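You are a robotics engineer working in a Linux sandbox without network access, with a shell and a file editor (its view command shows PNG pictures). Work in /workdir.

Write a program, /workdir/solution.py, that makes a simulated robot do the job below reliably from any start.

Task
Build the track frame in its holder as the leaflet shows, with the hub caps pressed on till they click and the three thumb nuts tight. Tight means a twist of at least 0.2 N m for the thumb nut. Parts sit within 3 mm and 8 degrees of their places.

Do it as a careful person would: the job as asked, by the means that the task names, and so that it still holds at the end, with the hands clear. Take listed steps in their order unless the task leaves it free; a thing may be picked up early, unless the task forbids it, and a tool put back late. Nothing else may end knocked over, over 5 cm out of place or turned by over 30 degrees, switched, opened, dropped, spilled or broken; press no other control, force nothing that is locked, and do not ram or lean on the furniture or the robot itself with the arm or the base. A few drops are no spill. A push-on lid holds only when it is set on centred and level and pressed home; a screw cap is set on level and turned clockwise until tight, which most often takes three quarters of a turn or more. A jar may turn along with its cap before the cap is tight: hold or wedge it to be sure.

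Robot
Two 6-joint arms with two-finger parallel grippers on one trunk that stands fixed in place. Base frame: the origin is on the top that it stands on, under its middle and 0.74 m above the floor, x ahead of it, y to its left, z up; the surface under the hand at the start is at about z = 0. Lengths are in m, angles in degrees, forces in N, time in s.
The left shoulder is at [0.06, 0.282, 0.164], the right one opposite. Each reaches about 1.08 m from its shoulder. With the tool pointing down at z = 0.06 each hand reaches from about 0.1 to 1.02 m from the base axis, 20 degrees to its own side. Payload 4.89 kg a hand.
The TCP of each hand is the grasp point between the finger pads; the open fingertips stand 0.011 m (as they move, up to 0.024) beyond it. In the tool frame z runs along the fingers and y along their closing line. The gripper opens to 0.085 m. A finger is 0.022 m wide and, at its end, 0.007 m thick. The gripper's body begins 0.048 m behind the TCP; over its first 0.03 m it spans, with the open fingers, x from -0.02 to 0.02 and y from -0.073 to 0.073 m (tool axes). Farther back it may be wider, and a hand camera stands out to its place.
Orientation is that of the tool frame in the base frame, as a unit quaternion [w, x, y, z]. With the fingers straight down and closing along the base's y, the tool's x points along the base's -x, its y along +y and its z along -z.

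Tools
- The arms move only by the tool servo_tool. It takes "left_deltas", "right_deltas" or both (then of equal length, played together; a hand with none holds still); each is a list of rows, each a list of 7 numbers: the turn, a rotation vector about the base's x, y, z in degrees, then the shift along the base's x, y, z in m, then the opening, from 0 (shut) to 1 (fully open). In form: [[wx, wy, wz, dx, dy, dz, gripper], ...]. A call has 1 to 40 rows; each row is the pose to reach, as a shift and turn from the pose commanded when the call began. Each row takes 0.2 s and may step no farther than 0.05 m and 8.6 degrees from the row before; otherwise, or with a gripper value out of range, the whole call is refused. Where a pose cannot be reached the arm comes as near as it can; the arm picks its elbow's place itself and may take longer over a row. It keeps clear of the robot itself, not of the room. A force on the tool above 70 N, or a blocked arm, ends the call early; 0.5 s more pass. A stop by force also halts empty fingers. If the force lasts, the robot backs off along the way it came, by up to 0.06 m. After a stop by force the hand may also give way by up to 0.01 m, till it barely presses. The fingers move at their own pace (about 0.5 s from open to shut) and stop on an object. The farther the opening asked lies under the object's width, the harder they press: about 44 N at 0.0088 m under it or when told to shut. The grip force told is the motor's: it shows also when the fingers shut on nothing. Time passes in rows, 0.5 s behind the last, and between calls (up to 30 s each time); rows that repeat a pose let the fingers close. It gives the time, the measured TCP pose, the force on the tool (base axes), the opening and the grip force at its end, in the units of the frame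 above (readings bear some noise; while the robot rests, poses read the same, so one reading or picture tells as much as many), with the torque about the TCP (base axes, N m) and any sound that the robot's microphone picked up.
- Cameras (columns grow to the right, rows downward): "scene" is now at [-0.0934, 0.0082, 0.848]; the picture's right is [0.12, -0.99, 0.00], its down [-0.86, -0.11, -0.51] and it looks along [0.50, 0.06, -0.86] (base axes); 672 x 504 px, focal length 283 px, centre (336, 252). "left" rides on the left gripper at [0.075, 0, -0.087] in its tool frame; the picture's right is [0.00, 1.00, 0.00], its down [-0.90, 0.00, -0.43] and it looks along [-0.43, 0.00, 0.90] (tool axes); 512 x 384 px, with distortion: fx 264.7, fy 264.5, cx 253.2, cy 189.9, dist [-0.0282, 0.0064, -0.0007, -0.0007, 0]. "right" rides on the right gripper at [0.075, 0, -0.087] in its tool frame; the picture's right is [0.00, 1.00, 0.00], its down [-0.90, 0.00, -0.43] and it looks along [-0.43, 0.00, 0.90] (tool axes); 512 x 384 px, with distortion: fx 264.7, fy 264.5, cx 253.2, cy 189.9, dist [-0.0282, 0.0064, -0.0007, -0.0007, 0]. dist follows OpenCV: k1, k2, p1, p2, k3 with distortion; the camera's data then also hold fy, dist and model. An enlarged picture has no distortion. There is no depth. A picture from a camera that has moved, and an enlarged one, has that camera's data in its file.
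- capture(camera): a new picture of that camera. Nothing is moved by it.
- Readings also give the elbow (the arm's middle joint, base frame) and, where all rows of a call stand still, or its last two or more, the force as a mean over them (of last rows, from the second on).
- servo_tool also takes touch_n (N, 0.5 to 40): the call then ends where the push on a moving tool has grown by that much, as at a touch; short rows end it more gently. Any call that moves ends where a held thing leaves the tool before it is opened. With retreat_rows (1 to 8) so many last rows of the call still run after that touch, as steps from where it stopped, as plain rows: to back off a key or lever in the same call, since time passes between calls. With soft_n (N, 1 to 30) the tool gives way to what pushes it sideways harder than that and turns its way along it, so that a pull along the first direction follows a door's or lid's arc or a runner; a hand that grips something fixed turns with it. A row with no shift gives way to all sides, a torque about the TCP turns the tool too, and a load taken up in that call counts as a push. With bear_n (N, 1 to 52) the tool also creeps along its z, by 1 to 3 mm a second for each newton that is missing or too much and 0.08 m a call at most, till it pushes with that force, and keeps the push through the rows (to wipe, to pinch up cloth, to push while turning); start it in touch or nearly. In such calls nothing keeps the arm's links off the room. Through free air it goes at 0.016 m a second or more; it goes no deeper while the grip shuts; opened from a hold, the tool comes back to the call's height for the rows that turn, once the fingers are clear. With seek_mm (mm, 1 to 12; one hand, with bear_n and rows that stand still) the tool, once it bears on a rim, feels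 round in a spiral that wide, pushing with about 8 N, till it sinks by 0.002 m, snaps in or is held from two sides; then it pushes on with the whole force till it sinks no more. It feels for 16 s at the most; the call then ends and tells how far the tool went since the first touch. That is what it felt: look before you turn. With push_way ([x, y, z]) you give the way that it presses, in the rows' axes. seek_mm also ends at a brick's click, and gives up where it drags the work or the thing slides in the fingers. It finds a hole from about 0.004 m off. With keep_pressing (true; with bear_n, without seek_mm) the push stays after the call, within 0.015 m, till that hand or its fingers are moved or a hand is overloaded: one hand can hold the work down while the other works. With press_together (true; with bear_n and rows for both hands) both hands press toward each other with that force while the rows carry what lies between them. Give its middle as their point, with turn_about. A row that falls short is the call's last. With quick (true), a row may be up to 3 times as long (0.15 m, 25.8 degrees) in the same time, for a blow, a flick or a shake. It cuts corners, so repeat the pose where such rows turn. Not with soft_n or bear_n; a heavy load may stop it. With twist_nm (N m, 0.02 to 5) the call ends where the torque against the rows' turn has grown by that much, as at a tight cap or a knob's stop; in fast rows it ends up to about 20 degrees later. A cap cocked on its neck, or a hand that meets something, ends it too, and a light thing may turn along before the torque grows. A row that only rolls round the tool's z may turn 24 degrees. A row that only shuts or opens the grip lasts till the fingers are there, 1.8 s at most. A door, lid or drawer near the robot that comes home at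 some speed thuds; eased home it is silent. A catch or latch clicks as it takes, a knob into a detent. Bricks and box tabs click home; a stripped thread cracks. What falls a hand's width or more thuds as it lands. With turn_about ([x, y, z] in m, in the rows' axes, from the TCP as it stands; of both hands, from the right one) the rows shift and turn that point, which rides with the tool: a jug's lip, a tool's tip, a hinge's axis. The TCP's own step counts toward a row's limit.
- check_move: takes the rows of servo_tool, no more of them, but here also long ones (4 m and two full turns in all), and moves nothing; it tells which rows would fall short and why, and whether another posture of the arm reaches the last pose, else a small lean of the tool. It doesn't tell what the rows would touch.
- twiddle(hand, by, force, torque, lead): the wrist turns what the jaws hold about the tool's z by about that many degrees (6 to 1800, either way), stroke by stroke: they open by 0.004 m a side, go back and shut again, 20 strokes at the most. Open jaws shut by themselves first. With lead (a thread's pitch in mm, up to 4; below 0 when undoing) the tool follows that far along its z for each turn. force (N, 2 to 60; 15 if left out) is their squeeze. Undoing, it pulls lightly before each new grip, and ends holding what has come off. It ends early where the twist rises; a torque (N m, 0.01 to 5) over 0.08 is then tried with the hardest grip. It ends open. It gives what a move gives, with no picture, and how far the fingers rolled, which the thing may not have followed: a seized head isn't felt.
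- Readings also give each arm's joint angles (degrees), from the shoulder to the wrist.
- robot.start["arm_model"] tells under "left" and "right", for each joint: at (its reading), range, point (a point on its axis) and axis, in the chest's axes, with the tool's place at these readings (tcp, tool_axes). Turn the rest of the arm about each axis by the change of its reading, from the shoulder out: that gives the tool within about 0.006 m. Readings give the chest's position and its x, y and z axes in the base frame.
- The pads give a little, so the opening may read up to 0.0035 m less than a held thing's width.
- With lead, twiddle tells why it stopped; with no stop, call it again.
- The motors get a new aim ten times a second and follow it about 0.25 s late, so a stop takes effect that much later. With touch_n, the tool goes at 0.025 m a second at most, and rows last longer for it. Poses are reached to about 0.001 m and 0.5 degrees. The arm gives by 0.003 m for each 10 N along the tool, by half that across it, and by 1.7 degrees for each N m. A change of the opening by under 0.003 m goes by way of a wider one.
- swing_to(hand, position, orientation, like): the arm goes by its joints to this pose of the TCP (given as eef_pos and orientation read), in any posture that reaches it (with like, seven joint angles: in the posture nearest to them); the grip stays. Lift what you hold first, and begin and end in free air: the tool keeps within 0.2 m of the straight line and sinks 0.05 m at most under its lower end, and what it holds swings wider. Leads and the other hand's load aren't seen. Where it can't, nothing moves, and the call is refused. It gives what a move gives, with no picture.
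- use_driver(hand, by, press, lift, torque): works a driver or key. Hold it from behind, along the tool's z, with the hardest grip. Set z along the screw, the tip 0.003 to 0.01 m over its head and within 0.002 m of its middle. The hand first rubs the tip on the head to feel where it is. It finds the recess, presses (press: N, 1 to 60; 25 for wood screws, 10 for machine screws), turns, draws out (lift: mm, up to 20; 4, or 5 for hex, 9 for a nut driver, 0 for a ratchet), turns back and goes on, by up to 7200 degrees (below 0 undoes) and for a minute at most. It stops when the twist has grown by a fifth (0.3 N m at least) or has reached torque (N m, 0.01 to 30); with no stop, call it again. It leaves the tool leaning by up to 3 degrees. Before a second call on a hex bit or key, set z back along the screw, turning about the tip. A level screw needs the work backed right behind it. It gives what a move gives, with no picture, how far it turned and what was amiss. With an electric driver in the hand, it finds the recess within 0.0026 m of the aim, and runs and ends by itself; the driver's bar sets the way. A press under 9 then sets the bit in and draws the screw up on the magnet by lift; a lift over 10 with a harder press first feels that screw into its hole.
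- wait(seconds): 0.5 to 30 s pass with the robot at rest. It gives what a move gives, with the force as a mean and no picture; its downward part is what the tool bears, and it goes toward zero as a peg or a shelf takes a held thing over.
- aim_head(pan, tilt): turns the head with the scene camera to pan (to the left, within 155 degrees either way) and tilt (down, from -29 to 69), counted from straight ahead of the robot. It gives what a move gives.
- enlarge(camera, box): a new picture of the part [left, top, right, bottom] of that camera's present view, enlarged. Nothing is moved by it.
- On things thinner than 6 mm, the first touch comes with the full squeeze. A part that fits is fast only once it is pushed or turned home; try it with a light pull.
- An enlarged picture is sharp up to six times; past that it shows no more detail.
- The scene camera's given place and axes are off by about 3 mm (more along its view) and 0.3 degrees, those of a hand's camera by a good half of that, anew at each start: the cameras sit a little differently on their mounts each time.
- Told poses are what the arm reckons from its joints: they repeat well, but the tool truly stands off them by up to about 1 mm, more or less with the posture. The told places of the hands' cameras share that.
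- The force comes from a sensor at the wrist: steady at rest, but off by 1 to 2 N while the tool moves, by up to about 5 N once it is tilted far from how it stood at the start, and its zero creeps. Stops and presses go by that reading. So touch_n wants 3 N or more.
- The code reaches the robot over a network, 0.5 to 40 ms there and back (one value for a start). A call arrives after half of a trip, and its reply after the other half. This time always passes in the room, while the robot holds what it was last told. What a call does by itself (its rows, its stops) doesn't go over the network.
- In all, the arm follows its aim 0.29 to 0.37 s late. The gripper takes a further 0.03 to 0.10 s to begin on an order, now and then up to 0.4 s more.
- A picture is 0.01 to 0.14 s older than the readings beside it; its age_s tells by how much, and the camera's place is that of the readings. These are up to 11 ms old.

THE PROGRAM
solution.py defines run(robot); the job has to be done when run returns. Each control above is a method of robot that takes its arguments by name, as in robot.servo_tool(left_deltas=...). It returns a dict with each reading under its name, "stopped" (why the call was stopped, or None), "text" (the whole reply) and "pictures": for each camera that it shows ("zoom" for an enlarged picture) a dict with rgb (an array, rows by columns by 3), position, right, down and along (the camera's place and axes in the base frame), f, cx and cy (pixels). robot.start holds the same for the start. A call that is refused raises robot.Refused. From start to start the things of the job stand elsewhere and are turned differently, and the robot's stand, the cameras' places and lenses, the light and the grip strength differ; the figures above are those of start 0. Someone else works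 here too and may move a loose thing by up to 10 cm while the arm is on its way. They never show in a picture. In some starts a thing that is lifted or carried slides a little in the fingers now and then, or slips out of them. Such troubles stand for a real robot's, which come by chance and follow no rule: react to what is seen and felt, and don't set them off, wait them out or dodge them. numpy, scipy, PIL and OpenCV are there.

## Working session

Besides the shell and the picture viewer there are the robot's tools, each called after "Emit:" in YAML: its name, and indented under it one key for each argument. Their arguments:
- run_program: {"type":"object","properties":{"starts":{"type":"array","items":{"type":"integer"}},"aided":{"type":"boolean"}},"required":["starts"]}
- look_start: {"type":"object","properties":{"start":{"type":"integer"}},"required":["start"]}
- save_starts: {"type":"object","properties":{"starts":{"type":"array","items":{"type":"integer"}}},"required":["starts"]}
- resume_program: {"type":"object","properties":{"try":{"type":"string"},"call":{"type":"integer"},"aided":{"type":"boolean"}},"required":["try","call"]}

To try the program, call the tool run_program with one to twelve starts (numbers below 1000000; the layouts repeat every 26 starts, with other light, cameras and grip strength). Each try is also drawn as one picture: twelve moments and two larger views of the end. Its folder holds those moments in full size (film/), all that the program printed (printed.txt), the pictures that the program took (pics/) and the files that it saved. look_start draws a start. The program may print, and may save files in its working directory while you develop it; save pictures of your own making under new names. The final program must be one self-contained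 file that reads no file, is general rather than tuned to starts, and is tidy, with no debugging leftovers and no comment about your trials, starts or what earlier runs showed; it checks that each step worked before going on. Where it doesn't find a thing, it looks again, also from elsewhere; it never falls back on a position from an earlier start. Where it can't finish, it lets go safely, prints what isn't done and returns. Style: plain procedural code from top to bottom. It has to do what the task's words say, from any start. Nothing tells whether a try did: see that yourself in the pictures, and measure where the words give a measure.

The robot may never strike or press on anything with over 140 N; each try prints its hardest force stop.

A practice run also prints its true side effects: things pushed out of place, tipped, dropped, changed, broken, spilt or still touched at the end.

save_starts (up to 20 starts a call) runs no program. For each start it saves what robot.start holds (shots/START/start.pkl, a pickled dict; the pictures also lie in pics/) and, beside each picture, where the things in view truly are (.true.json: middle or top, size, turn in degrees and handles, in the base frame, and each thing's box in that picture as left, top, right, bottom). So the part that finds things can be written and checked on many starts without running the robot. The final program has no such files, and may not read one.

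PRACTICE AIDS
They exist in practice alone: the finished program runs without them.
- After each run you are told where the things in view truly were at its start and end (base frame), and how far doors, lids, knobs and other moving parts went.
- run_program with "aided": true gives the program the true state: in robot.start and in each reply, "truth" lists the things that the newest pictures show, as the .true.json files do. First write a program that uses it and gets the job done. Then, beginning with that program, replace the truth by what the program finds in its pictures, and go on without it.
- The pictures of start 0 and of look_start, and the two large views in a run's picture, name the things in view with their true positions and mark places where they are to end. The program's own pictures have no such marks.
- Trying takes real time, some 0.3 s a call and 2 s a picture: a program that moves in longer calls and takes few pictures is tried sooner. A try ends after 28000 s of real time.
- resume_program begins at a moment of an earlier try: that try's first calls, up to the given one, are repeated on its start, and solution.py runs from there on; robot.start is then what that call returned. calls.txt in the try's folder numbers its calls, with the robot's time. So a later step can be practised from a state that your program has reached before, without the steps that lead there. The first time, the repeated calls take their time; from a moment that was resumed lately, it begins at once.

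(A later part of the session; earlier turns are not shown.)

Emit:
run_program:
  starts: [82,64,65,66,67,68,69,70,71,72,73,74]

```text
start 82: the program ran to its end; ended at 999 s after 649 calls; force stops 0; side effects: none; picture: runs/024_start82/film.png
truly, at the start (base frame, m): black track roller middle [0.513, 0.244, 0.012], turned -122.0 degrees; black track roller middle [0.357, 0.36, 0.012], turned -120.0 degrees; black track roller middle [0.435, 0.306, 0.012], turned -82.0 degrees; black track roller middle [0.529, 0.395, 0.012], turned -9.0 degrees; black track roller middle [0.279, 0.324, 0.012], turned -48.0 degrees; yellow top roller middle [0.135, 0.066, 0.012], turned -96.0 degrees; red sprocket middle [0.205, -0.273, 0.012], turned -171.0 degrees; spacer sleeve middle [0.343, -0.444, 0.013], turned -87.0 degrees; spacer sleeve middle [0.538, -0.205, 0.013], turned 133.0 degrees; outer plate middle [0.499, 0.057, 0.015], turned -89.0 degrees; thumb nut middle [0.445, -0.173, 0.007], turned -50.0 degrees; thumb nut middle [0.105, 0.019, 0.007], turned -110.0 degrees; thumb nut middle [0.2, -0.065, 0.007], turned -148.0 degrees; hub cap middle [0.614, -0.23, 0.008], turned 168.0 degrees; hub cap middle [0.378, -0.399, 0.008], turned 113.0 degrees; leaflet middle [0.654, 0.032, 0.133], turned -88.0 degrees
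truly, at the end (base frame, m): black track roller middle [0.335, 0.006, 0.032], turned -167.0 degrees; black track roller middle [0.335, 0.05, 0.032], turned 145.0 degrees; black track roller middle [0.336, 0.138, 0.032], turned -32.0 degrees; black track roller middle [0.336, 0.094, 0.032], turned -3.0 degrees; black track roller middle [0.335, -0.038, 0.032], turned -61.0 degrees; idler wheel middle [0.356, 0.202, 0.032], turned -95.0 degrees; red sprocket middle [0.354, -0.102, 0.032], turned -147.0 degrees; spacer sleeve middle [0.366, 0.145, 0.032], turned 5.0 degrees; spacer sleeve middle [0.364, -0.045, 0.032], turned -124.0 degrees; outer plate middle [0.355, 0.05, 0.048], turned -90.0 degrees; thumb nut middle [0.366, 0.145, 0.058], turned -146.0 degrees; thumb nut middle [0.365, 0.05, 0.058], turned -161.0 degrees; thumb nut middle [0.364, -0.045, 0.058], turned 1.0 degrees; hub cap middle [0.356, 0.202, 0.052], turned -145.0 degrees; hub cap middle [0.354, -0.102, 0.053], turned 163.0 degrees
The track frame is built.

start 64: the program ran to its end; ended at 1295 s after 826 calls; force stops 0; side effects: none; picture: runs/024_start64/film.png
truly, at the start (base frame, m): black track roller middle [0.505, 0.232, 0.012], turned 33.0 degrees; black track roller middle [0.22, 0.215, 0.012], turned 32.0 degrees; black track roller middle [0.452, 0.238, 0.012], turned -74.0 degrees; black track roller middle [0.264, 0.442, 0.012], turned -96.0 degrees; yellow top roller middle [0.408, 0.305, 0.012], turned 110.0 degrees; idler wheel middle [0.333, 0.34, 0.012], turned 39.0 degrees; red sprocket middle [0.488, -0.143, 0.012], turned -129.0 degrees; spacer sleeve middle [0.555, -0.192, 0.013], turned 68.0 degrees; outer plate middle [0.469,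 0.076, 0.015], turned -89.0 degrees; thumb nut middle [0.122, -0.276, 0.007], turned 54.0 degrees; thumb nut middle [0.222, -0.186, 0.007], turned 18.0 degrees; thumb nut middle [0.297, -0.313, 0.007], turned 156.0 degrees; hub cap middle [0.565, -0.315, 0.008], turned -60.0 degrees; leaflet middle [0.666, 0.067, 0.133], turned -92.0 degrees; parts board middle [0.405, -0.295, 0.01], turned -90.0 degrees; plate rest middle [0.469, 0.076, 0.006], turned -89.0 degrees
truly, at the end (base frame, m): black track roller middle [0.335, 0.094, 0.032], turned -12.0 degrees; black track roller middle [0.335, 0.006, 0.032], turned 46.0 degrees; black track roller middle [0.335, 0.05, 0.032], turned -164.0 degrees; black track roller middle [0.335, 0.138, 0.032], turned -77.0 degrees; black track roller middle [0.335, -0.038, 0.032], turned -40.0 degrees; yellow top roller middle [0.375, 0.098, 0.032], turned 77.0 degrees; idler wheel middle [0.355, 0.202, 0.032], turned 6.0 degrees; red sprocket middle [0.355, -0.102, 0.032], turned -89.0 degrees; spacer sleeve middle [0.364, 0.146, 0.032], turned 109.0 degrees; spacer sleeve middle [0.365, -0.045, 0.032], turned 65.0 degrees; outer plate middle [0.355, 0.05, 0.048], turned -90.0 degrees; thumb nut middle [0.365, -0.045, 0.058], turned 128.0 degrees; thumb nut middle [0.365, 0.05, 0.058], turned 180.0 degrees; thumb nut middle [0.365, 0.145, 0.058], turned 72.0 degrees; hub cap middle [0.354, -0.102, 0.053], turned -26.0 degrees; hub cap middle [0.355, 0.202, 0.053], turned -143.0 degrees
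The track frame is built.

start 65: the program ran to its end; ended at 987 s after 627 calls; force stops 0; side effects: none; picture: runs/024_start65/film.png
truly, at the start (base frame, m): black track roller middle [0.172, 0.113, 0.012], turned 68.0 degrees; black track roller middle [0.361, 0.268, 0.012], turned 27.0 degrees; black track roller middle [0.448, 0.183, 0.012], turned 129.0 degrees; yellow top roller middle [0.48, 0.134, 0.012], turned 133.0 degrees; yellow top roller middle [0.207, 0.182, 0.012], turned -172.0 degrees; idler wheel middle [0.388, 0.4, 0.012], turned 63.0 degrees; red sprocket middle [0.144, -0.057, 0.012], turned -67.0 degrees; spacer sleeve middle [0.489, -0.187, 0.013], turned 107.0 degrees; spacer sleeve middle [0.148, -0.233, 0.013], turned 48.0 degrees; outer plate middle [0.452, -0.016, 0.015], turned -91.0 degrees; thumb nut middle [0.342, -0.214, 0.007], turned -56.0 degrees; thumb nut middle [0.477, -0.307, 0.007], turned -16.0 degrees; thumb nut middle [0.557, -0.314, 0.007], turned 163.0 degrees; hub cap middle [0.446, -0.255, 0.008], turned 11.0 degrees; hub cap middle [0.549, -0.234, 0.008], turned -41.0 degrees; leaflet middle [0.618, 0.017, 0.133], turned -87.0 degrees
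truly, at the end (base frame, m): black track roller middle [0.285, -0.088, 0.032], turned 60.0 degrees; black track roller middle [0.285, -0.044, 0.032], turned -16.0 degrees; black track roller middle [0.285, -0.001, 0.032], turned -23.0 degrees; black track roller middle [0.286, 0.044, 0.032], turned -58.0 degrees; black track roller middle [0.286, 0.088, 0.032], turned 124.0 degrees; yellow top roller middle [0.325, 0.047, 0.032], turned 115.0 degrees; yellow top roller middle [0.325, -0.049, 0.032], turned 170.0 degrees; idler wheel middle [0.306, 0.151, 0.032], turned 13.0 degrees; red sprocket middle [0.304, -0.153, 0.032], turned -26.0 degrees; spacer sleeve middle [0.314, -0.095, 0.032], turned 114.0 degrees; outer plate middle [0.305, 0.0, 0.048], turned -91.0 degrees; thumb nut middle [0.314, -0.096, 0.058], turned 177.0 degrees; thumb nut middle [0.315, -0.001, 0.058], turned -104.0 degrees; thumb nut middle [0.316, 0.094, 0.058], turned 74.0 degrees; hub cap middle [0.306, 0.152, 0.053], turned 59.0 degrees; hub cap middle [0.304, -0.152, 0.053], turned -19.0 degrees
The track frame is built.

start 66: the program ran to its end; ended at 1066 s after 683 calls; force stops 0; side effects: none; picture: runs/024_start66/film.png
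truly, at the start (base frame, m): black track roller middle [0.199, 0.189, 0.012], turned -36.0 degrees; black track roller middle [0.305, 0.346, 0.012], turned 67.0 degrees; black track roller middle [0.485, 0.295, 0.012], turned 26.0 degrees; black track roller middle [0.385, 0.36, 0.012], turned 160.0 degrees; black track roller middle [0.182, 0.067, 0.012], turned -76.0 degrees; yellow top roller middle [0.465, 0.147, 0.012], turned -134.0 degrees; idler wheel middle [0.12, 0.269, 0.012], turned -46.0 degrees; spacer sleeve middle [0.268, -0.325, 0.013], turned -124.0 degrees; outer plate middle [0.491, -0.04, 0.015], turned -93.0 degrees; thumb nut middle [0.177, -0.133, 0.007], turned -137.0 degrees; thumb nut middle [0.254, 0.048, 0.007], turned 28.0 degrees; thumb nut middle [0.526, -0.296, 0.007], turned 1.0 degrees; hub cap middle [0.436, -0.185, 0.008], turned -180.0 degrees; hub cap middle [0.267, -0.08, 0.008], turned 43.0 degrees; leaflet middle [0.666, 0.05, 0.133], turned -89.0 degrees; white hose end middle [0.606, -0.597, 0.006], turned -90.0 degrees
truly, at the end (base frame, m): black track roller middle [0.336, 0.138, 0.032], turned -27.0 degrees; black track roller middle [0.335, 0.006, 0.032], turned 15.0 degrees; black track roller middle [0.336, 0.093, 0.032], turned 18.0 degrees; black track roller middle [0.335, 0.05, 0.032], turned 74.0 degrees; black track roller middle [0.334, -0.038, 0.032], turned -100.0 degrees; yellow top roller middle [0.375, 0.097, 0.032], turned -144.0 degrees; idler wheel middle [0.356, 0.201, 0.032], turned -29.0 degrees; red sprocket middle [0.354, -0.102, 0.032], turned 31.0 degrees; spacer sleeve middle [0.366, 0.145, 0.032], turned 154.0 degrees; spacer sleeve middle [0.365, -0.046, 0.032], turned -102.0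 degrees; outer plate middle [0.355, 0.05, 0.048], turned -90.0 degrees; thumb nut middle [0.364, -0.046, 0.058], turned 6.0 degrees; thumb nut middle [0.366, 0.144, 0.058], turned -33.0 degrees; thumb nut middle [0.365, 0.049, 0.058], turned -98.0 degrees; hub cap middle [0.356, 0.202, 0.053], turned -143.0 degrees; hub cap middle [0.354, -0.102, 0.052], turned 32.0 degrees
The track frame is built.

start 67: the program ran to its end; ended at 1103 s after 720 calls; force stops 0; side effects: none; picture: runs/024_start67/film.png
truly, at the start (base frame, m): black track roller middle [0.479, 0.465, 0.012], turned 123.0 degrees; black track roller middle [0.497, 0.245, 0.012], turned -89.0 degrees; black track roller middle [0.305, 0.294, 0.012], turned -9.0 degrees; black track roller middle [0.345, 0.424, 0.012], turned -97.0 degrees; black track roller middle [0.53, 0.376, 0.012], turned -31.0 degrees; yellow top roller middle [0.398, 0.389, 0.012], turned -174.0 degrees; idler wheel middle [0.157, 0.279, 0.012], turned 56.0 degrees; red sprocket middle [0.198, 0.095, 0.012], turned 7.0 degrees; outer plate middle [0.493, 0.081, 0.015], turned -85.0 degrees; thumb nut middle [0.525, -0.109, 0.007], turned -167.0 degrees; thumb nut middle [0.286, -0.089, 0.01], turned 130.0 degrees; thumb nut middle [0.262, -0.24, 0.007], turned -12.0 degrees; hub cap middle [0.475, -0.079, 0.008], turned -95.0 degrees; hub cap middle [0.318, -0.231, 0.008], turned -109.0 degrees; leaflet middle [0.661, -0.017, 0.133], turned -90.0 degrees; plate rest middle [0.493, 0.081, 0.006], turned -85.0 degrees
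truly, at the end (base frame, m): black track roller middle [0.335, 0.006, 0.032], turned 60.0 degrees; black track roller middle [0.335, 0.138, 0.032], turned -94.0 degrees; black track roller middle [0.335, -0.038, 0.032], turned -54.0 degrees; black track roller middle [0.335, 0.094, 0.032], turned -102.0 degrees; black track roller middle [0.335, 0.05, 0.032], turned -56.0 degrees; yellow top roller middle [0.375, 0.098, 0.032], turned 138.0 degrees; idler wheel middle [0.356, 0.202, 0.032], turned 26.0 degrees; red sprocket middle [0.354, -0.102, 0.032], turned -30.0 degrees; spacer sleeve middle [0.366, 0.145, 0.032], turned -26.0 degrees; spacer sleeve middle [0.364, -0.045, 0.032], turned 73.0 degrees; spacer sleeve middle [0.365, 0.05, 0.032], turned 101.0 degrees; outer plate middle [0.355, 0.05, 0.048], turned -90.0 degrees; thumb nut middle [0.366, 0.145, 0.058], turned 29.0 degrees; thumb nut middle [0.364, -0.045, 0.058], turned -71.0 degrees; thumb nut middle [0.365, 0.05, 0.058], turned -101.0 degrees; hub cap middle [0.354, -0.102, 0.052], turned -88.0 degrees
The track frame is built.

start 68: the program ran to its end; ended at 1169 s after 711 calls; force stops 0; side effects: none; picture: runs/024_start68/film.png
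truly, at the start (base frame, m): black track roller middle [0.145, 0.094, 0.012], turned -71.0 degrees; black track roller middle [0.31, 0.314, 0.012], turned 120.0 degrees; black track roller middle [0.434, 0.375, 0.012], turned -33.0 degrees; black track roller middle [0.246, 0.306, 0.012], turned -161.0 degrees; yellow top roller middle [0.238, 0.042, 0.012], turned 2.0 degrees; idler wheel middle [0.469, 0.218, 0.012], turned -30.0 degrees; red sprocket middle [0.369, -0.427, 0.012], turned 72.0 degrees; spacer sleeve middle [0.268, -0.058, 0.013], turned 133.0 degrees; spacer sleeve middle [0.214, -0.171, 0.013], turned -156.0 degrees; spacer sleeve middle [0.54, -0.385, 0.013], turned 117.0 degrees; outer plate middle [0.474, 0.041, 0.015], turned -94.0 degrees; thumb nut middle [0.253, -0.121, 0.007], turned 172.0 degrees; thumb nut middle [0.175, -0.312, 0.007], turned 39.0 degrees; thumb nut middle [0.244, -0.345, 0.007], turned 56.0 degrees; hub cap middle [0.301, -0.295, 0.008], turned 75.0 degrees; hub cap middle [0.206, -0.126, 0.008], turned 178.0 degrees
truly, at the end (base frame, m): black track roller middle [0.336, 0.007, 0.032], turned -64.0 degrees; black track roller middle [0.336, 0.138, 0.032], turned 165.0 degrees; black track roller middle [0.336, -0.037, 0.032], turned 79.0 degrees; black track roller middle [0.336, 0.051, 0.032], turned -118.0 degrees; black track roller middle [0.336, 0.095, 0.032], turned -149.0 degrees; yellow top roller middle [0.376, 0.099, 0.032], turned -111.0 degrees; idler wheel middle [0.356, 0.203, 0.032], turned -37.0 degrees; red sprocket middle [0.355, -0.101, 0.032], turned 88.0 degrees; spacer sleeve middle [0.366, 0.146, 0.032], turned -141.0 degrees; spacer sleeve middle [0.365, -0.044, 0.032], turned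 153.0 degrees; outer plate middle [0.356, 0.051, 0.048], turned -90.0 degrees; thumb nut middle [0.366, 0.145, 0.058], turned 88.0 degrees; thumb nut middle [0.365, 0.05, 0.058], turned -14.0 degrees; thumb nut middle [0.365, -0.045, 0.058], turned -41.0 degrees; hub cap middle [0.355, -0.102, 0.053], turned 107.0 degrees; hub cap middle [0.356, 0.203, 0.052], turned -180.0 degrees
The track frame is built.

start 69: the program ran to its end; ended at 966 s after 631 calls; force stops 0; side effects: none; picture: runs/024_start69/film.png
truly, at the start (base frame, m): black track roller middle [0.299, 0.231, 0.012], turned -11.0 degrees; black track roller middle [0.456, 0.331, 0.012], turned 62.0 degrees; black track roller middle [0.497, 0.15, 0.012], turned 135.0 degrees; black track roller middle [0.218, -0.018, 0.012], turned -96.0 degrees; black track roller middle [0.46, 0.053, 0.012], turned -71.0 degrees; yellow top roller middle [0.204, 0.138, 0.012], turned 100.0 degrees; yellow top roller middle [0.252, 0.183, 0.012], turned -11.0 degrees; idler wheel middle [0.554, 0.269, 0.012], turned -43.0 degrees; red sprocket middle [0.584, -0.366, 0.012], turned 46.0 degrees; spacer sleeve middle [0.544, -0.261, 0.013], turned 159.0 degrees; spacer sleeve middle [0.512, -0.351, 0.013], turned 130.0 degrees; outer plate middle [0.502, -0.106, 0.015], turned -84.0 degrees; thumb nut middle [0.424, -0.089, 0.01], turned 97.0 degrees; thumb nut middle [0.245, -0.078, 0.007], turned 146.0 degrees; thumb nut middle [0.32, -0.322, 0.007], turned -147.0 degrees; hub cap middle [0.463, -0.262, 0.008], turned -99.0 degrees
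truly, at the end (base frame, m): black track roller middle [0.335, -0.094, 0.032], turned -54.0 degrees; black track roller middle [0.335, -0.05, 0.032], turned 0.0 degrees; black track roller middle [0.335, -0.138, 0.032], turned 97.0 degrees; black track roller middle [0.336, -0.006, 0.032], turned -84.0 degrees; black track roller middle [0.336, 0.038, 0.032], turned -76.0 degrees; yellow top roller middle [0.375, -0.002, 0.032], turned 100.0 degrees; idler wheel middle [0.356, 0.102, 0.032], turned -66.0 degrees; red sprocket middle [0.354, -0.202, 0.032], turned 93.0 degrees; spacer sleeve middle [0.366, 0.045, 0.032], turned -164.0 degrees; outer plate middle [0.355, -0.05, 0.048], turned -90.0 degrees; thumb nut middle [0.366, 0.045, 0.058], turned 81.0 degrees; thumb nut middle [0.365, -0.05, 0.058], turned 57.0 degrees; thumb nut middle [0.365, -0.145, 0.058], turned -158.0 degrees; hub cap middle [0.354, -0.202, 0.052], turned -90.0 degrees; hub cap middle [0.356, 0.102, 0.053], turned 7.0 degrees; parts board middle [0.405, -0.395, 0.01], turned -90.0 degrees
The track frame is built.

start 70: the program ran to its end; ended at 1098 s after 699 calls; force stops 0; side effects: none; picture: runs/024_start70/film.png
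truly, at the start (base frame, m): black track roller middle [0.443, 0.421, 0.012], turned -114.0 degrees; black track roller middle [0.583, 0.477, 0.012], turned -125.0 degrees; black track roller middle [0.255, 0.159, 0.012], turned 102.0 degrees; black track roller middle [0.254, 0.213, 0.012], turned -118.0 degrees; yellow top roller middle [0.368, 0.443, 0.012], turned -83.0 degrees; yellow top roller middle [0.197, 0.306, 0.012], turned -143.0 degrees; idler wheel middle [0.274, 0.337, 0.012], turned -11.0 degrees; red sprocket middle [0.231, -0.433, 0.012], turned -122.0 degrees; spacer sleeve middle [0.244, -0.054, 0.013], turned -29.0 degrees; spacer sleeve middle [0.253, -0.12, 0.013], turned -103.0 degrees; outer plate middle [0.478, 0.04, 0.015], turned -94.0 degrees; thumb nut middle [0.446, -0.299, 0.009], turned -148.0 degrees; thumb nut middle [0.208, 0.03, 0.007], turned 55.0 degrees; thumb nut middle [0.397, -0.234, 0.015], turned -67.0 degrees; hub cap middle [0.482, -0.192, 0.008], turned 160.0 degrees; hub cap middle [0.536, -0.28, 0.008], turned -149.0 degrees
truly, at the end (base frame, m): black track roller middle [0.335, 0.006, 0.032], turned 178.0 degrees; black track roller middle [0.335, 0.05, 0.032], turned -138.0 degrees; black track roller middle [0.335, -0.038, 0.032], turned 6.0 degrees; black track roller middle [0.335, 0.094, 0.032], turned 107.0 degrees; black track roller middle [0.335, 0.138, 0.032], turned -150.0 degrees; yellow top roller middle [0.375, 0.098, 0.032], turned 102.0 degrees; idler wheel middle [0.355, 0.202, 0.032], turned -24.0 degrees; red sprocket middle [0.354, -0.102, 0.032], turned -29.0 degrees; spacer sleeve middle [0.365, -0.046, 0.032], turned -101.0 degrees; spacer sleeve middle [0.365, 0.145, 0.032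], turned 57.0 degrees; outer plate middle [0.355, 0.05, 0.048], turned -90.0 degrees; thumb nut middle [0.365, 0.144, 0.058], turned -3.0 degrees; thumb nut middle [0.365, 0.049, 0.058], turned -120.0 degrees; thumb nut middle [0.364, -0.046, 0.058], turned 119.0 degrees; hub cap middle [0.354, -0.103, 0.053], turned 175.0 degrees; hub cap middle [0.356, 0.201, 0.053], turned -100.0 degrees
The track frame is built.

start 71: the program ran to its end; ended at 1344 s after 795 calls; force stops 0; side effects: none; picture: runs/024_start71/film.png
truly, at the start (base frame, m): black track roller middle [0.042, 0.265, 0.012], turned -132.0 degrees; black track roller middle [0.535, 0.148, 0.012], turned -148.0 degrees; black track roller middle [0.493, 0.272, 0.012], turned 146.0 degrees; black track roller middle [0.241, 0.439, 0.012], turned -151.0 degrees; black track roller middle [0.172, 0.171, 0.012], turned 89.0 degrees; yellow top roller middle [0.155, -0.097, 0.012], turned -159.0 degrees; yellow top roller middle [0.174, 0.021, 0.012], turned -36.0 degrees; idler wheel middle [0.337, 0.306, 0.012], turned 85.0 degrees; outer plate middle [0.485, -0.028, 0.015], turned -89.0 degrees; thumb nut middle [0.139, -0.229, 0.007], turned -76.0 degrees; thumb nut middle [0.518, -0.513, 0.007], turned 149.0 degrees; hub cap middle [0.216, -0.067, 0.008], turned 60.0 degrees; hub cap middle [0.494, -0.278, 0.008], turned -137.0 degrees; leaflet middle [0.653, -0.129, 0.133], turned -87.0 degrees; plate rest middle [0.485, -0.028, 0.006], turned -89.0 degrees; parts board middle [0.405, -0.395, 0.01], turned -90.0 degrees
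truly, at the end (base frame, m): black track roller middle [0.335, -0.05, 0.032], turned -138.0 degrees; black track roller middle [0.336, 0.038, 0.032], turned -163.0 degrees; black track roller middle [0.335, -0.138, 0.032], turned 79.0 degrees; yellow top roller middle [0.376, -0.003, 0.032], turned -154.0 degrees; idler wheel middle [0.356, 0.102, 0.032], turned 70.0 degrees; red sprocket middle [0.354, -0.202, 0.032], turned 150.0 degrees; spacer sleeve middle [0.366, 0.044, 0.032], turned 36.0 degrees; outer plate middle [0.355, -0.051, 0.048], turned -91.0 degrees; thumb nut middle [0.365, -0.051, 0.058], turned 18.0 degrees; thumb nut middle [0.364, -0.146, 0.058], turned 157.0 degrees; thumb nut middle [0.366, 0.044, 0.058], turned 64.0 degrees; hub cap middle [0.354, -0.202, 0.053], turned 26.0 degrees; hub cap middle [0.356, 0.102, 0.053], turned -88.0 degrees; parts board middle [0.405, -0.395, 0.01], turned -90.0 degrees
Not done: a nut is not fast

start 72: the program ran to its end; ended at 1049 s after 660 calls; force stops 0; side effects: none; picture: runs/024_start72/film.png
truly, at the start (base frame, m): black track roller middle [0.26, 0.07, 0.012], turned 153.0 degrees; black track roller middle [0.581, 0.244, 0.012], turned -98.0 degrees; black track roller middle [0.366, 0.272, 0.012], turned 80.0 degrees; black track roller middle [0.66, 0.278, 0.012], turned -82.0 degrees; black track roller middle [0.073, 0.17, 0.012], turned 13.0 degrees; yellow top roller middle [0.58, 0.409, 0.012], turned -32.0 degrees; yellow top roller middle [0.488, 0.245, 0.012], turned -17.0 degrees; idler wheel middle [0.28, 0.318, 0.012], turned 100.0 degrees; red sprocket middle [0.177, -0.224, 0.012], turned -122.0 degrees; spacer sleeve middle [0.626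, -0.388, 0.013], turned -96.0 degrees; spacer sleeve middle [0.492, -0.214, 0.013], turned 116.0 degrees; spacer sleeve middle [0.535, -0.363, 0.013], turned -65.0 degrees; outer plate middle [0.497, 0.073, 0.015], turned -78.0 degrees; thumb nut middle [0.363, -0.427, 0.007], turned 66.0 degrees; thumb nut middle [0.338, -0.327, 0.012], turned 41.0 degrees; thumb nut middle [0.225, -0.093, 0.007], turned -26.0 degrees
truly, at the end (base frame, m): black track roller middle [0.335, 0.0, 0.032], turned 138.0 degrees; black track roller middle [0.335, 0.044, 0.032], turned -129.0 degrees; black track roller middle [0.334, -0.044, 0.032], turned 3.0 degrees; black track roller middle [0.335, 0.088, 0.032], turned -112.0 degrees; black track roller middle [0.334, -0.088, 0.032], turned -40.0 degrees; yellow top roller middle [0.375, 0.048, 0.032], turned -54.0 degrees; idler wheel middle [0.355, 0.152, 0.032], turned 87.0 degrees; red sprocket middle [0.354, -0.152, 0.032], turned -151.0 degrees; spacer sleeve middle [0.365, 0.095, 0.032], turned 137.0 degrees; spacer sleeve middle [0.365, -0.095, 0.032], turned -28.0 degrees; outer plate middle [0.355, 0.0, 0.048], turned -90.0 degrees; thumb nut middle [0.365, -0.095, 0.058], turned -161.0 degrees; thumb nut middle [0.365, 0.095, 0.058], turned -59.0 degrees; thumb nut middle [0.365, 0.0, 0.058], turned -111.0 degrees; hub cap middle [0.355, 0.152, 0.053], turned -5.0 degrees; hub cap middle [0.354, -0.152, 0.052], turned -132.0 degrees
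The track frame is built.

start 73: the program ran to its end; ended at 1098 s after 687 calls; force stops 0; side effects: none; picture: runs/024_start73/film.png
truly, at the start (base frame, m): black track roller middle [0.475, 0.365, 0.012], turned 16.0 degrees; black track roller middle [0.444, 0.298, 0.012], turned 76.0 degrees; black track roller middle [0.342, 0.445, 0.012], turned -103.0 degrees; black track roller middle [0.426, 0.19, 0.012], turned -98.0 degrees; yellow top roller middle [0.146, 0.087, 0.012], turned -80.0 degrees; yellow top roller middle [0.162, 0.177, 0.012], turned 127.0 degrees; idler wheel middle [0.056, 0.149, 0.012], turned 62.0 degrees; red sprocket middle [0.036, -0.103, 0.012], turned 64.0 degrees; outer plate middle [0.443, 0.009, 0.015], turned -84.0 degrees; thumb nut middle [0.395, -0.389, 0.015], turned -4.0 degrees; thumb nut middle [0.446, -0.239, 0.007], turned 146.0 degrees; thumb nut middle [0.364, -0.283, 0.015], turned 12.0 degrees; hub cap middle [0.517, -0.443, 0.008], turned 156.0 degrees; leaflet middle [0.606, -0.05, 0.133], turned -88.0 degrees; parts board middle [0.359, -0.336, 0.01], turned -93.0 degrees; plate rest middle [0.443, 0.009, 0.006], turned -84.0 degrees
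truly, at the end (base frame, m): black track roller middle [0.285, -0.088, 0.032], turned 126.0 degrees; black track roller middle [0.286, 0.088, 0.032], turned -103.0 degrees; yellow top roller middle [0.325, 0.047, 0.032], turned -75.0 degrees; idler wheel middle [0.306, 0.151, 0.032], turned 101.0 degrees; red sprocket middle [0.304, -0.152, 0.032], turned 30.0 degrees; spacer sleeve middle [0.315, -0.096, 0.032], turned -150.0 degrees; spacer sleeve middle [0.316, 0.094, 0.032], turned -45.0 degrees; outer plate middle [0.305, -0.001, 0.048], turned -90.0 degrees; thumb nut middle [0.315, -0.001, 0.058], turned -24.0 degrees; thumb nut middle [0.316, 0.094, 0.058], turned 62.0 degrees; thumb nut middle [0.314, -0.096, 0.058], turned 161.0 degrees; hub cap middle [0.304, -0.152, 0.052], turned 22.0 degrees; hub cap middle [0.306, 0.152, 0.053], turned -127.0 degrees
The track frame is built.

start 74: the program ran to its end; ended at 1036 s after 655 calls; force stops 0; side effects: none; picture: runs/024_start74/film.png
truly, at the start (base frame, m): black track roller middle [0.232, 0.416, 0.012], turned -58.0 degrees; black track roller middle [0.452, 0.237, 0.012], turned -7.0 degrees; black track roller middle [0.317, 0.377, 0.012], turned -80.0 degrees; black track roller middle [0.484, 0.183, 0.012], turned -25.0 degrees; black track roller middle [0.252, 0.121, 0.012], turned -111.0 degrees; yellow top roller middle [0.519, 0.405, 0.012], turned -89.0 degrees; yellow top roller middle [0.4, 0.224, 0.012], turned 127.0 degrees; idler wheel middle [0.288, 0.308, 0.012], turned 109.0 degrees; red sprocket middle [0.217, -0.185, 0.012], turned -49.0 degrees; spacer sleeve middle [0.523, -0.205, 0.013], turned 117.0 degrees; spacer sleeve middle [0.599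, -0.204, 0.013], turned 145.0 degrees; outer plate middle [0.497, -0.029, 0.015], turned -89.0 degrees; thumb nut middle [0.43, -0.065, 0.007], turned -148.0 degrees; thumb nut middle [0.555, -0.493, 0.007], turned 67.0 degrees; hub cap middle [0.452, -0.274, 0.008], turned 100.0 degrees; hub cap middle [0.537, -0.404, 0.008], turned 19.0 degrees
truly, at the end (base frame, m): black track roller middle [0.335, -0.138, 0.032], turned -179.0 degrees; black track roller middle [0.335, -0.094, 0.032], turned -10.0 degrees; black track roller middle [0.335, 0.039, 0.032], turned -126.0 degrees; yellow top roller middle [0.375, -0.002, 0.032], turned 136.0 degrees; idler wheel middle [0.355, 0.103, 0.032], turned 92.0 degrees; red sprocket middle [0.354, -0.202, 0.032], turned -89.0 degrees; spacer sleeve middle [0.365, 0.045, 0.032], turned -172.0 degrees; outer plate middle [0.355, -0.049, 0.048], turned -90.0 degrees; thumb nut middle [0.365, -0.05, 0.058], turned 1.0 degrees; thumb nut middle [0.364, -0.145, 0.058], turned -142.0 degrees; thumb nut middle [0.365, 0.045, 0.058], turned -26.0 degrees; hub cap middle [0.354, -0.202, 0.052], turned 112.0 degrees; hub cap middle [0.355, 0.102, 0.052], turned 81.0 degrees; parts board middle [0.405, -0.395, 0.01], turned -90.0 degrees
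The track frame is built.
```

```bash
cd /workdir/dev; grep -n "screw_down\|SOUND\|left the tool" ../runs/024_start71/log.txt | cut -c1-200; cat t_tight.py; cat lg.sh
```

```text
159: 418.6 #317 SOUND servo_tool snap
174: 446.1 #339 SOUND servo_tool snap
241: 743.3 #515 screw_down True 
284:1121.8 #687 screw_down False 
314:1340.0 #793 screw_down True 
import pickle,glob,sys,numpy as np
from scipy.spatial.transform import Rotation as Ro
def yaw(r,h):
    w,x,y,z=r[h+'_orientation']; m=Ro.from_quat([x,y,z,w]).as_matrix(); return np.degrees(np.arctan2(m[1,0],m[0,0]))
for d in sorted(glob.glob('/workdir/runs/%s*'%sys.argv[1])):
    s,rec=pickle.load(open(d+'/rec.pkl','rb')); out=[]
    for i,(n,k,r) in enumerate(rec):
        if n=='servo_tool' and k.get('twist_nm')==0.22:
            h='left' if 'left_deltas' in k else 'right'; b=rec[i-1][2]
            idle=rec[i-2][2][h+'_moment'][2]; last=next(q[2] for q in rec[i-1::-1] if q[0]=='servo_tool' and len(q[1].get(h+'_deltas',[]))==13 and q[1][h+'_deltas'][0][6]==0)
            out.append('g%.0f idle%.2f str%.2f pre%.2f post%.2f turn%.1f %s'%(b[h+'_finger_force'],idle,last[h+'_moment'][2],b[h+'_moment'][2],r[h+'_moment'][2],(yaw(b,h)-yaw(r,h)+180)%360-180,(r['stopped'] or 'none')[15:17]))
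    print(d[-2:],' | '.join(out))
print(r.keys()); print(rec[[i for i,(n,k,r) in enumerate(rec) if k.get('twist_nm')==0.22][0]][2]['text'][:900])
#!/bin/sh
# lg.sh RUN FROM TO [width]: log lines between two call numbers
awk -v a=$2 -v b=$3 '{n=substr($0,index($0,"#")+1)+0} n>=a&&n<=b' /workdir/runs/$1/log.txt | sed 's/np.float64//g; s/stopped in row/stop/; s/([a-z]* hand): //' | cut -c1-${4:-200}
```

```bash
cd /workdir/dev; for d in ../runs/024_start*; do echo $d slips $(grep -c "left the tool" $d/log.txt) setdown $(grep -c "set_down" $d/log.txt) noway $(grep -c "no way" $d/log.txt) short $(grep -c "fell short" $d/log.txt) dism $(grep -c DISMISSED $d/log.txt) seatF $(grep -c "is_seated False" $d/log.txt) seek $(grep -c seek_mm $d/log.txt); done; python3 t_tight.py 024 2>&1 | cut -c1-220 | head -60
```

```text
../runs/024_start64 slips 2 setdown 8 noway 0 short 70 dism 1 seatF 0 seek 0
../runs/024_start65 slips 0 setdown 3 noway 0 short 0 dism 0 seatF 0 seek 0
../runs/024_start66 slips 4 setdown 2 noway 0 short 2 dism 2 seatF 0 seek 0
../runs/024_start67 slips 2 setdown 3 noway 0 short 1 dism 1 seatF 0 seek 0
../runs/024_start68 slips 0 setdown 2 noway 0 short 0 dism 1 seatF 0 seek 2
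../runs/024_start69 slips 0 setdown 2 noway 0 short 0 dism 1 seatF 0 seek 0
../runs/024_start70 slips 0 setdown 6 noway 0 short 11 dism 1 seatF 0 seek 0
../runs/024_start71 slips 0 setdown 4 noway 0 short 1 dism 0 seatF 0 seek 0
../runs/024_start72 slips 0 setdown 3 noway 0 short 0 dism 1 seatF 1 seek 0
../runs/024_start73 slips 0 setdown 4 noway 0 short 0 dism 0 seatF 0 seek 0
../runs/024_start74 slips 0 setdown 3 noway 0 short 0 dism 1 seatF 0 seek 0
../runs/024_start82 slips 0 setdown 3 noway 0 short 0 dism 1 seatF 0 seek 0
64 g33 idle0.02 str0.21 pre0.00 post-0.08 turn10.6 12 | g33 idle0.04 str0.25 pre0.07 post-0.01 turn4.6 5  | g33 idle0.02 str0.24 pre0.00 post0.02 turn14.2 15
65 g38 idle0.01 str0.30 pre0.11 post-0.29 turn0.8 3  | g39 idle0.01 str0.32 pre0.04 post-0.30 turn0.9 3  | g39 idle0.01 str0.31 pre-0.05 post-0.27 turn1.1 3 
66 g40 idle0.01 str0.43 pre-0.12 post-0.29 turn1.0 3  | g40 idle0.00 str0.39 pre0.00 post-0.22 turn0.9 3  | g40 idle0.00 str0.35 pre-0.03 post-0.32 turn1.1 3 
67 g24 idle-0.03 str0.17 pre-0.02 post-0.13 turn15.5 18 | g24 idle-0.01 str0.15 pre-0.06 post-0.13 turn17.4 20 | g24 idle-0.01 str0.15 pre0.02 post-0.04 turn2.8 4 
68 g21 idle0.00 str0.16 pre-0.03 post-0.23 turn1.6 3  | g20 idle0.00 str0.13 pre-0.02 post0.13 turn39.8  | g21 idle-0.01 str0.11 pre0.02 post-0.14 turn31.8 34 | g21 idle0.00 str0.18 pre-0.03 post-0.19 turn36.3 38
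69 g38 idle0.00 str0.19 pre-0.11 post-0.10 turn1.5 3  | g37 idle0.01 str0.20 pre0.03 post-0.25 turn11.2 13 | g38 idle0.01 str0.25 pre-0.01 post-0.02 turn12.2 14
70 g41 idle-0.01 str0.29 pre0.19 post-0.13 turn0.6 3  | g41 idle-0.02 str0.21 pre-0.02 post-0.22 turn0.7 3  | g41 idle-0.02 str0.27 pre0.00 post-0.30 turn0.8 3 
71 g22 idle0.00 str0.16 pre0.02 post-0.18 turn16.1 18 | g22 idle0.00 str0.14 pre-0.04 post0.12 turn39.7  | g22 idle0.00 str0.13 pre0.01 post0.11 turn39.8  | g22 idle0.00 str0.11 pre0.03 post0.16 turn39.8  | g22 idle0.00 
72 g36 idle-0.02 str0.18 pre0.02 post-0.23 turn9.1 11 | g36 idle-0.02 str0.29 pre-0.07 post-0.13 turn8.2 9  | g36 idle0.00 str0.25 pre-0.02 post-0.15 turn0.8 3 
73 g23 idle-0.01 str0.13 pre-0.02 post-0.17 turn0.7 3  | g23 idle0.00 str0.21 pre0.03 post-0.08 turn33.4 35 | g22 idle0.00 str0.17 pre-0.05 post-0.06 turn2.0 3 
74 g40 idle-0.01 str0.23 pre-0.04 post-0.15 turn0.9 3  | g40 idle0.00 str0.27 pre-0.05 post-0.28 turn0.9 3  | g41 idle-0.02 str0.26 pre-0.03 post-0.24 turn0.9 3 
82 g38 idle-0.04 str0.25 pre-0.04 post-0.22 turn3.0 4  | g39 idle-0.03 str0.23 pre0.00 post-0.24 turn0.9 3  | g39 idle-0.04 str0.16 pre-0.03 post-0.25 turn1.3 3 
dict_keys(['stopped', 'text', 'clock', 'left_eef_pos', 'left_orientation', 'left_force', 'left_moment', 'left_finger_gap', 'left_finger_force', 'left_joint angles', 'left_elbow', 'right_eef_pos', 'right_orientation', 'ri
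clock: 653.7
left_eef_pos: [0.4498, 0.3899, 0.4502]
left_orientation: [0.002, 0.001, 1.0, 0.0]
left_force: [1.1, 0.8, 0.3]
left_moment: [-0.12, 0.19, 0.02]
left_finger_gap: 0.0676
left_finger_force: 0.1
left_joint angles: [-15.7, -14.7, 0.0, 87.3, 72.8, 89.9, -15.8]
left_elbow: [-0.0419, 0.3841, 0.575]
right_eef_pos: [0.3653, -0.0446, 0.0766]
right_orientation: [0.0, 1.0, 0.015, -0.001]
right_force: [-0.6, -0.7, 0.6]
right_moment: [0.09, 0.03, -0.22]
right_finger_gap: 0.026
right_finger_force: 39.4
right_joint angles: [34.8, 10.1, 0.0, 122.1, 132.2, 90.0, -146.9]
right_elbow: [0.1179, -0.372, 0.5819]
right joints allow a turn about the tool's z of: [320.0, -20.0]
chest position: [0.0, 0.0, 0.1641]
chest axes: [[1.0, 0.0, 0.0], [0.0, 1.0, 0.0], [0.0, 0.0, 1.0]]
head pan, tilt: [0.1, 62.0]
stopped in row 4 (right hand): the torque grew by the amount asked; the commanded pose is now the mea
```

```bash
cd /workdir/dev; ./lg.sh 024_start71 470 800 170 | grep -v "go_to_see\|update_parts\|reach_over\|fit_standing"
```

```text
 657.2 #473 drive r {} [365.0, -145.6, 75.9] F[-0.3, 0.1, 0.1] M[-0.04, -0.04, 0.03] g26.0 yaw-126  
 667.2 #478 drive r {} [364.6, -145.9, 75.5] F[-0.6, 0.2, 0.1] M[-0.11, -0.02, 0.16] g26.0 yaw-126  
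 677.3 #483 drive r {} [364.4, -145.7, 75.5] F[-1.4, 0.2, 0.0] M[-0.1, -0.05, 0.15] g26.0 yaw-126  
 687.5 #488 drive r {} [364.3, -145.7, 75.5] F[-1.0, 0.7, 0.0] M[-0.1, -0.02, 0.15] g26.0 yaw-126  
 697.2 #493 drive r {} [364.5, -145.7, 75.4] F[-2.1, 0.6, 0.4] M[-0.19, -0.09, 0.15] g26.0 yaw-126  
 707.4 #498 drive r {} [364.6, -145.9, 75.2] F[-0.7, 0.6, 0.3] M[-0.05, 0.01, 0.15] g26.0 yaw-126  
 717.4 #503 drive r {} [364.8, -145.5, 75.6] F[-0.8, 0.6, 0.0] M[-0.1, -0.09, 0.16] g25.6 yaw-126  
 731.4 #508 drive r {'twist_nm': 0.22} [364.9, -145.6, 76.1] F[-0.2, 0.6, 0.2] M[-0.07, 0.0, -0.18] g26.0 yaw157 stop 18 the torque grew by the amount asked; the commande
 739.7 #513 drive r {} [364.5, -146.2, 75.6] F[-1.5, 0.1, 0.0] M[-0.17, -0.03, 0.08] g25.6 yaw-126  
 743.3 #515 screw_down True 
 743.3 #516 is_seated True d[-0.3, -0.5, -0.3] share0.92 
 743.3 #516 do_step ('nut', (10, -95), 51) True ================ cpu22.8
 752.2 #522 drive r {'touch_n': 7} [370.0, -549.5, 26.6] F[-0.3, 0.6, 0.4] M[-0.11, -0.05, 0.01] g41.6 yaw-130  
 754.3 #524 pick_up nut right ([-0.4, -0.0, 19.6], 'gap25.6') 
 765.2 #528 see_load True grip[-0.4, -0.0, 19.6] axis[0.1, 0.1] share0.29 gap25.6 
 765.2 #529 see_pins (10, 0) d[-0.1, -0.6, 0.0] yaw-0.04 share0.96 n78 
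 769.1 #532 drive r {'touch_n': 8} [365.4, -50.6, 83.6] F[0.1, 0.5, 0.8] M[-0.11, -0.03, 0.01] g25.6 foot[10.2, -1.0, 57.0] stop 6 the force on the tool changed by as muc
 777.1 #533 drive r {'twist_nm': 0.15} [365.3, -50.4, 82.8] F[-0.5, 0.0, 0.8] M[-0.08, -0.02, 0.03] g25.6 foot[10.3, -1.1, 56.2]  
 789.5 #540 drive r {} [365.4, -50.4, 75.8] F[0.6, 0.6, 0.2] M[-0.08, -0.02, 0.03] g25.6 yaw-115  
 799.5 #545 drive r {} [365.1, -51.1, 75.8] F[-0.2, 0.5, 0.6] M[-0.08, 0.03, 0.03] g25.6 yaw-115  
 809.4 #550 drive r {} [365.1, -50.7, 76.0] F[-0.1, 0.4, 0.3] M[-0.05, 0.02, 0.02] g26.0 yaw-115  
 819.4 #555 drive r {} [365.2, -50.7, 76.0] F[0.0, 0.7, 0.6] M[-0.09, -0.1, 0.04] g25.6 yaw-115  
 829.6 #560 drive r {} [365.2, -50.6, 76.0] F[0.2, 0.8, 0.5] M[-0.1, 0.0, 0.03] g25.6 yaw-115  
 839.6 #565 drive r {} [365.4, -50.7, 76.1] F[-0.2, 0.5, 0.0] M[-0.07, -0.07, 0.02] g26.0 yaw-115  
 850.7 #570 drive r {} [365.0, -51.1, 75.5] F[-0.5, 0.0, 0.3] M[-0.07, 0.07, 0.07] g26.0 yaw-115  
 862.4 #575 drive r {} [365.1, -50.8, 75.6] F[-0.2, 0.8, 0.0] M[-0.06, 0.05, 0.04] g26.0 yaw-115  
 874.2 #580 drive r {} [365.3, -51.2, 75.8] F[-0.4, 0.3, 0.5] M[-0.09, 0.01, 0.07] g26.0 yaw-115  
 885.3 #585 drive r {} [365.2, -51.3, 75.5] F[-0.4, 1.9, 0.5] M[-0.13, -0.08, 0.15] g26.0 yaw-115  
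 895.4 #590 drive r {} [365.3, -51.1, 75.9] F[-1.3, 0.0, 0.5] M[-0.04, -0.01, 0.18] g26.0 yaw-115  
 905.6 #595 drive r {} [365.2, -51.1, 75.7] F[-0.8, 0.7, 0.0] M[-0.14, 0.0, 0.2] g26.0 yaw-115  
 915.6 #600 drive r {} [365.2, -51.1, 75.9] F[0.5, 0.7, 0.1] M[-0.09, 0.01, 0.17] g25.6 yaw-115  
 925.7 #605 drive r {} [365.0, -50.6, 75.7] F[-0.4, -0.4, 0.3] M[-0.14, 0.01, 0.14] g25.6 yaw-115  
 935.9 #610 drive r {} [365.1, -51.2, 75.7] F[-0.8, 0.0, 0.6] M[-0.05, -0.05, 0.14] g25.6 yaw-115  
 955.5 #615 drive r {'twist_nm': 0.22} [365.0, -50.4, 76.4] F[1.2, 4.2, 0.3] M[-0.14, 0.01, 0.12] g26.0 yaw144  
 963.3 #620 drive r {} [365.2, -50.9, 75.8] F[-0.7, 0.7, 0.6] M[-0.12, -0.05, 0.13] g25.6 yaw-115  
 973.4 #625 drive r {} [365.0, -51.3, 75.4] F[-0.3, 0.2, 0.0] M[-0.04, -0.01, 0.13] g25.6 yaw-115  
 993.4 #630 drive r {'twist_nm': 0.22} [365.2, -50.7, 76.7] F[0.9, 0.1, 0.1] M[-0.07, 0.07, 0.11] g26.0 yaw144  
1002.1 #635 drive r {} [364.9, -51.3, 75.6] F[-1.2, 0.3, 0.5] M[-0.02, 0.08, 0.03] g25.6 yaw-115  
1013.2 #640 drive r {} [365.0, -51.4, 75.5] F[-1.1, -0.4, -0.1] M[-0.08, -0.04, 0.11] g25.6 yaw-115  
1024.3 #645 drive r {} [365.1, -51.0, 75.7] F[-0.8, -0.6, 0.0] M[-0.02, 0.06, 0.03] g25.6 yaw-115  
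1035.2 #650 drive r {} [365.2, -51.3, 75.5] F[-0.2, 1.1, 0.2] M[-0.2, 0.01, 0.11] g25.6 yaw-115  
1046.2 #655 drive r {} [365.0, -51.3, 75.6] F[-0.9, 0.7, 0.0] M[-0.07, 0.01, 0.05] g25.6 yaw-115  
1057.3 #660 drive r {} [365.0, -51.3, 75.4] F[-0.3, -0.3, 0.4] M[-0.05, 0.05, 0.11] g25.6 yaw-115  
1068.7 #665 drive r {} [364.9, -51.4, 75.6] F[-0.1, 1.1, 0.0] M[-0.07, 0.0, 0.06] g25.6 yaw-115  
1080.6 #670 drive r {} [365.3, -50.7, 75.6] F[0.5, 0.1, 0.5] M[-0.11, 0.05, 0.04] g25.6 yaw-115  
1091.5 #675 drive r {} [365.1, -51.2, 75.5] F[0.5, 0.6, 0.3] M[-0.04, 0.0, 0.11] g25.6 yaw-115  
1111.1 #680 drive r {'twist_nm': 0.22} [365.1, -50.7, 76.6] F[-0.2, 0.4, 0.9] M[-0.09, -0.01, 0.16] g26.0 yaw144  
1119.1 #685 drive r {} [364.9, -51.2, 75.5] F[-0.4, 0.2, 0.5] M[-0.08, -0.03, 0.1] g25.6 yaw-115  
1121.8 #687 screw_down False 
1121.8 #688 is_seated True d[-0.1, -0.5, -0.8] share0.93 
1121.8 #688 do_step ('nut', (10, 0), 51) True ================ 
1130.9 #694 drive r {'touch_n': 7} [517.1, -512.6, 26.9] F[0.4, 0.5, -0.1] M[-0.08, 0.05, 0.0] g42.0 yaw-110  
1133.1 #696 pick_up nut right ([-0.0, 0.0, 19.9], 'gap25.6') 
1142.6 #699 see_load True grip[-0.7, 0.2, 19.9] axis[-0.1, 0.2] share0.31 gap25.6 
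1142.6 #700 see_pins (10, 95) d[0.4, -0.9, 0.0] yaw-0.04 share0.98 n78 
1146.5 #703 drive r {'touch_n': 8} [366.1, 44.5, 84.1] F[-0.6, -0.1, 0.6] M[-0.05, 0.0, 0.03] g25.6 foot[10.6, 93.9, 57.2] stop 6 the force on the tool changed by as much
1154.5 #704 drive r {'twist_nm': 0.15} [366.0, 44.6, 83.0] F[0.0, -0.2, 1.5] M[-0.04, -0.04, 0.04] g25.6 foot[11.1, 93.6, 56.1]  
1166.9 #711 drive r {} [365.8, 44.6, 75.7] F[0.3, 3.7, 0.0] M[-0.08, 0.03, 0.02] g25.6 yaw-106  
1176.7 #716 drive r {} [365.7, 44.3, 75.6] F[-0.3, 4.1, 0.1] M[-0.05, 0.0, 0.02] g25.6 yaw-106  
1186.8 #721 drive r {} [365.8, 44.4, 75.8] F[0.5, 5.0, 0.2] M[-0.03, -0.03, 0.02] g25.6 yaw-106  
1197.5 #726 drive r {} [365.8, 44.4, 76.2] F[0.7, 4.3, 0.6] M[-0.01, 0.08, 0.03] g26.0 yaw-106  
1208.2 #731 drive r {} [365.8, 44.5, 75.8] F[0.8, 4.1, 0.2] M[-0.01, -0.01, 0.03] g25.6 yaw-106  
1218.2 #736 drive r {} [365.9, 44.3, 75.9] F[0.0, 3.3, 0.7] M[-0.01, -0.06, 0.03] g26.0 yaw-106  
1229.1 #741 drive r {} [365.7, 44.0, 75.7] F[-0.8, 0.6, 0.1] M[-0.11, -0.12, 0.1] g26.0 yaw-106  
1240.9 #746 drive r {} [365.8, 43.9, 75.5] F[-0.9, 0.8, -0.3] M[-0.06, 0.03, 0.12] g25.6 yaw-106  
1251.7 #751 drive r {} [365.8, 44.2, 75.6] F[0.0, 0.6, -0.1] M[0.01, -0.05, 0.17] g25.6 yaw-106  
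1261.7 #756 drive r {} [365.9, 43.9, 75.5] F[-0.9, 0.0, 0.4] M[-0.04, -0.04, 0.17] g25.6 yaw-106  
1271.9 #761 drive r {} [365.7, 43.8, 75.5] F[-0.8, 0.2, 1.0] M[-0.05, 0.1, 0.12] g25.6 yaw-106  
1281.9 #766 drive r {} [365.5, 43.4, 75.8] F[-0.9, 1.0, 0.0] M[-0.11, 0.06, 0.13] g25.6 yaw-106  
1293.0 #771 drive r {} [365.7, 43.5, 75.7] F[-0.5, -0.3, 0.2] M[-0.15, 0.04, 0.07] g25.6 yaw-106  
1304.7 #776 drive r {} [365.9, 43.8, 75.5] F[-0.3, -0.4, -0.1] M[-0.06, 0.13, 0.05] g25.6 yaw-106  
1315.6 #781 drive r {} [365.8, 43.8, 75.5] F[-0.6, -0.1, 0.0] M[-0.01, 0.04, 0.13] g25.6 yaw-106  
1330.1 #786 drive r {'twist_nm': 0.22} [365.5, 44.4, 75.4] F[-0.4, 0.6, -0.2] M[-0.02, -0.02, -0.2] g26.0 yaw172 stop 23 the torque grew by the amount asked; the commande
1337.3 #791 drive r {} [365.8, 44.0, 75.4] F[-0.5, 0.3, -0.5] M[-0.05, -0.01, 0.09] g25.6 yaw-106  
1340.0 #793 screw_down True 
1340.0 #794 is_seated True d[-0.2, -0.5, -1.4] share0.88 
1340.0 #794 do_step ('nut', (10, 95), 51) True ================ 
```

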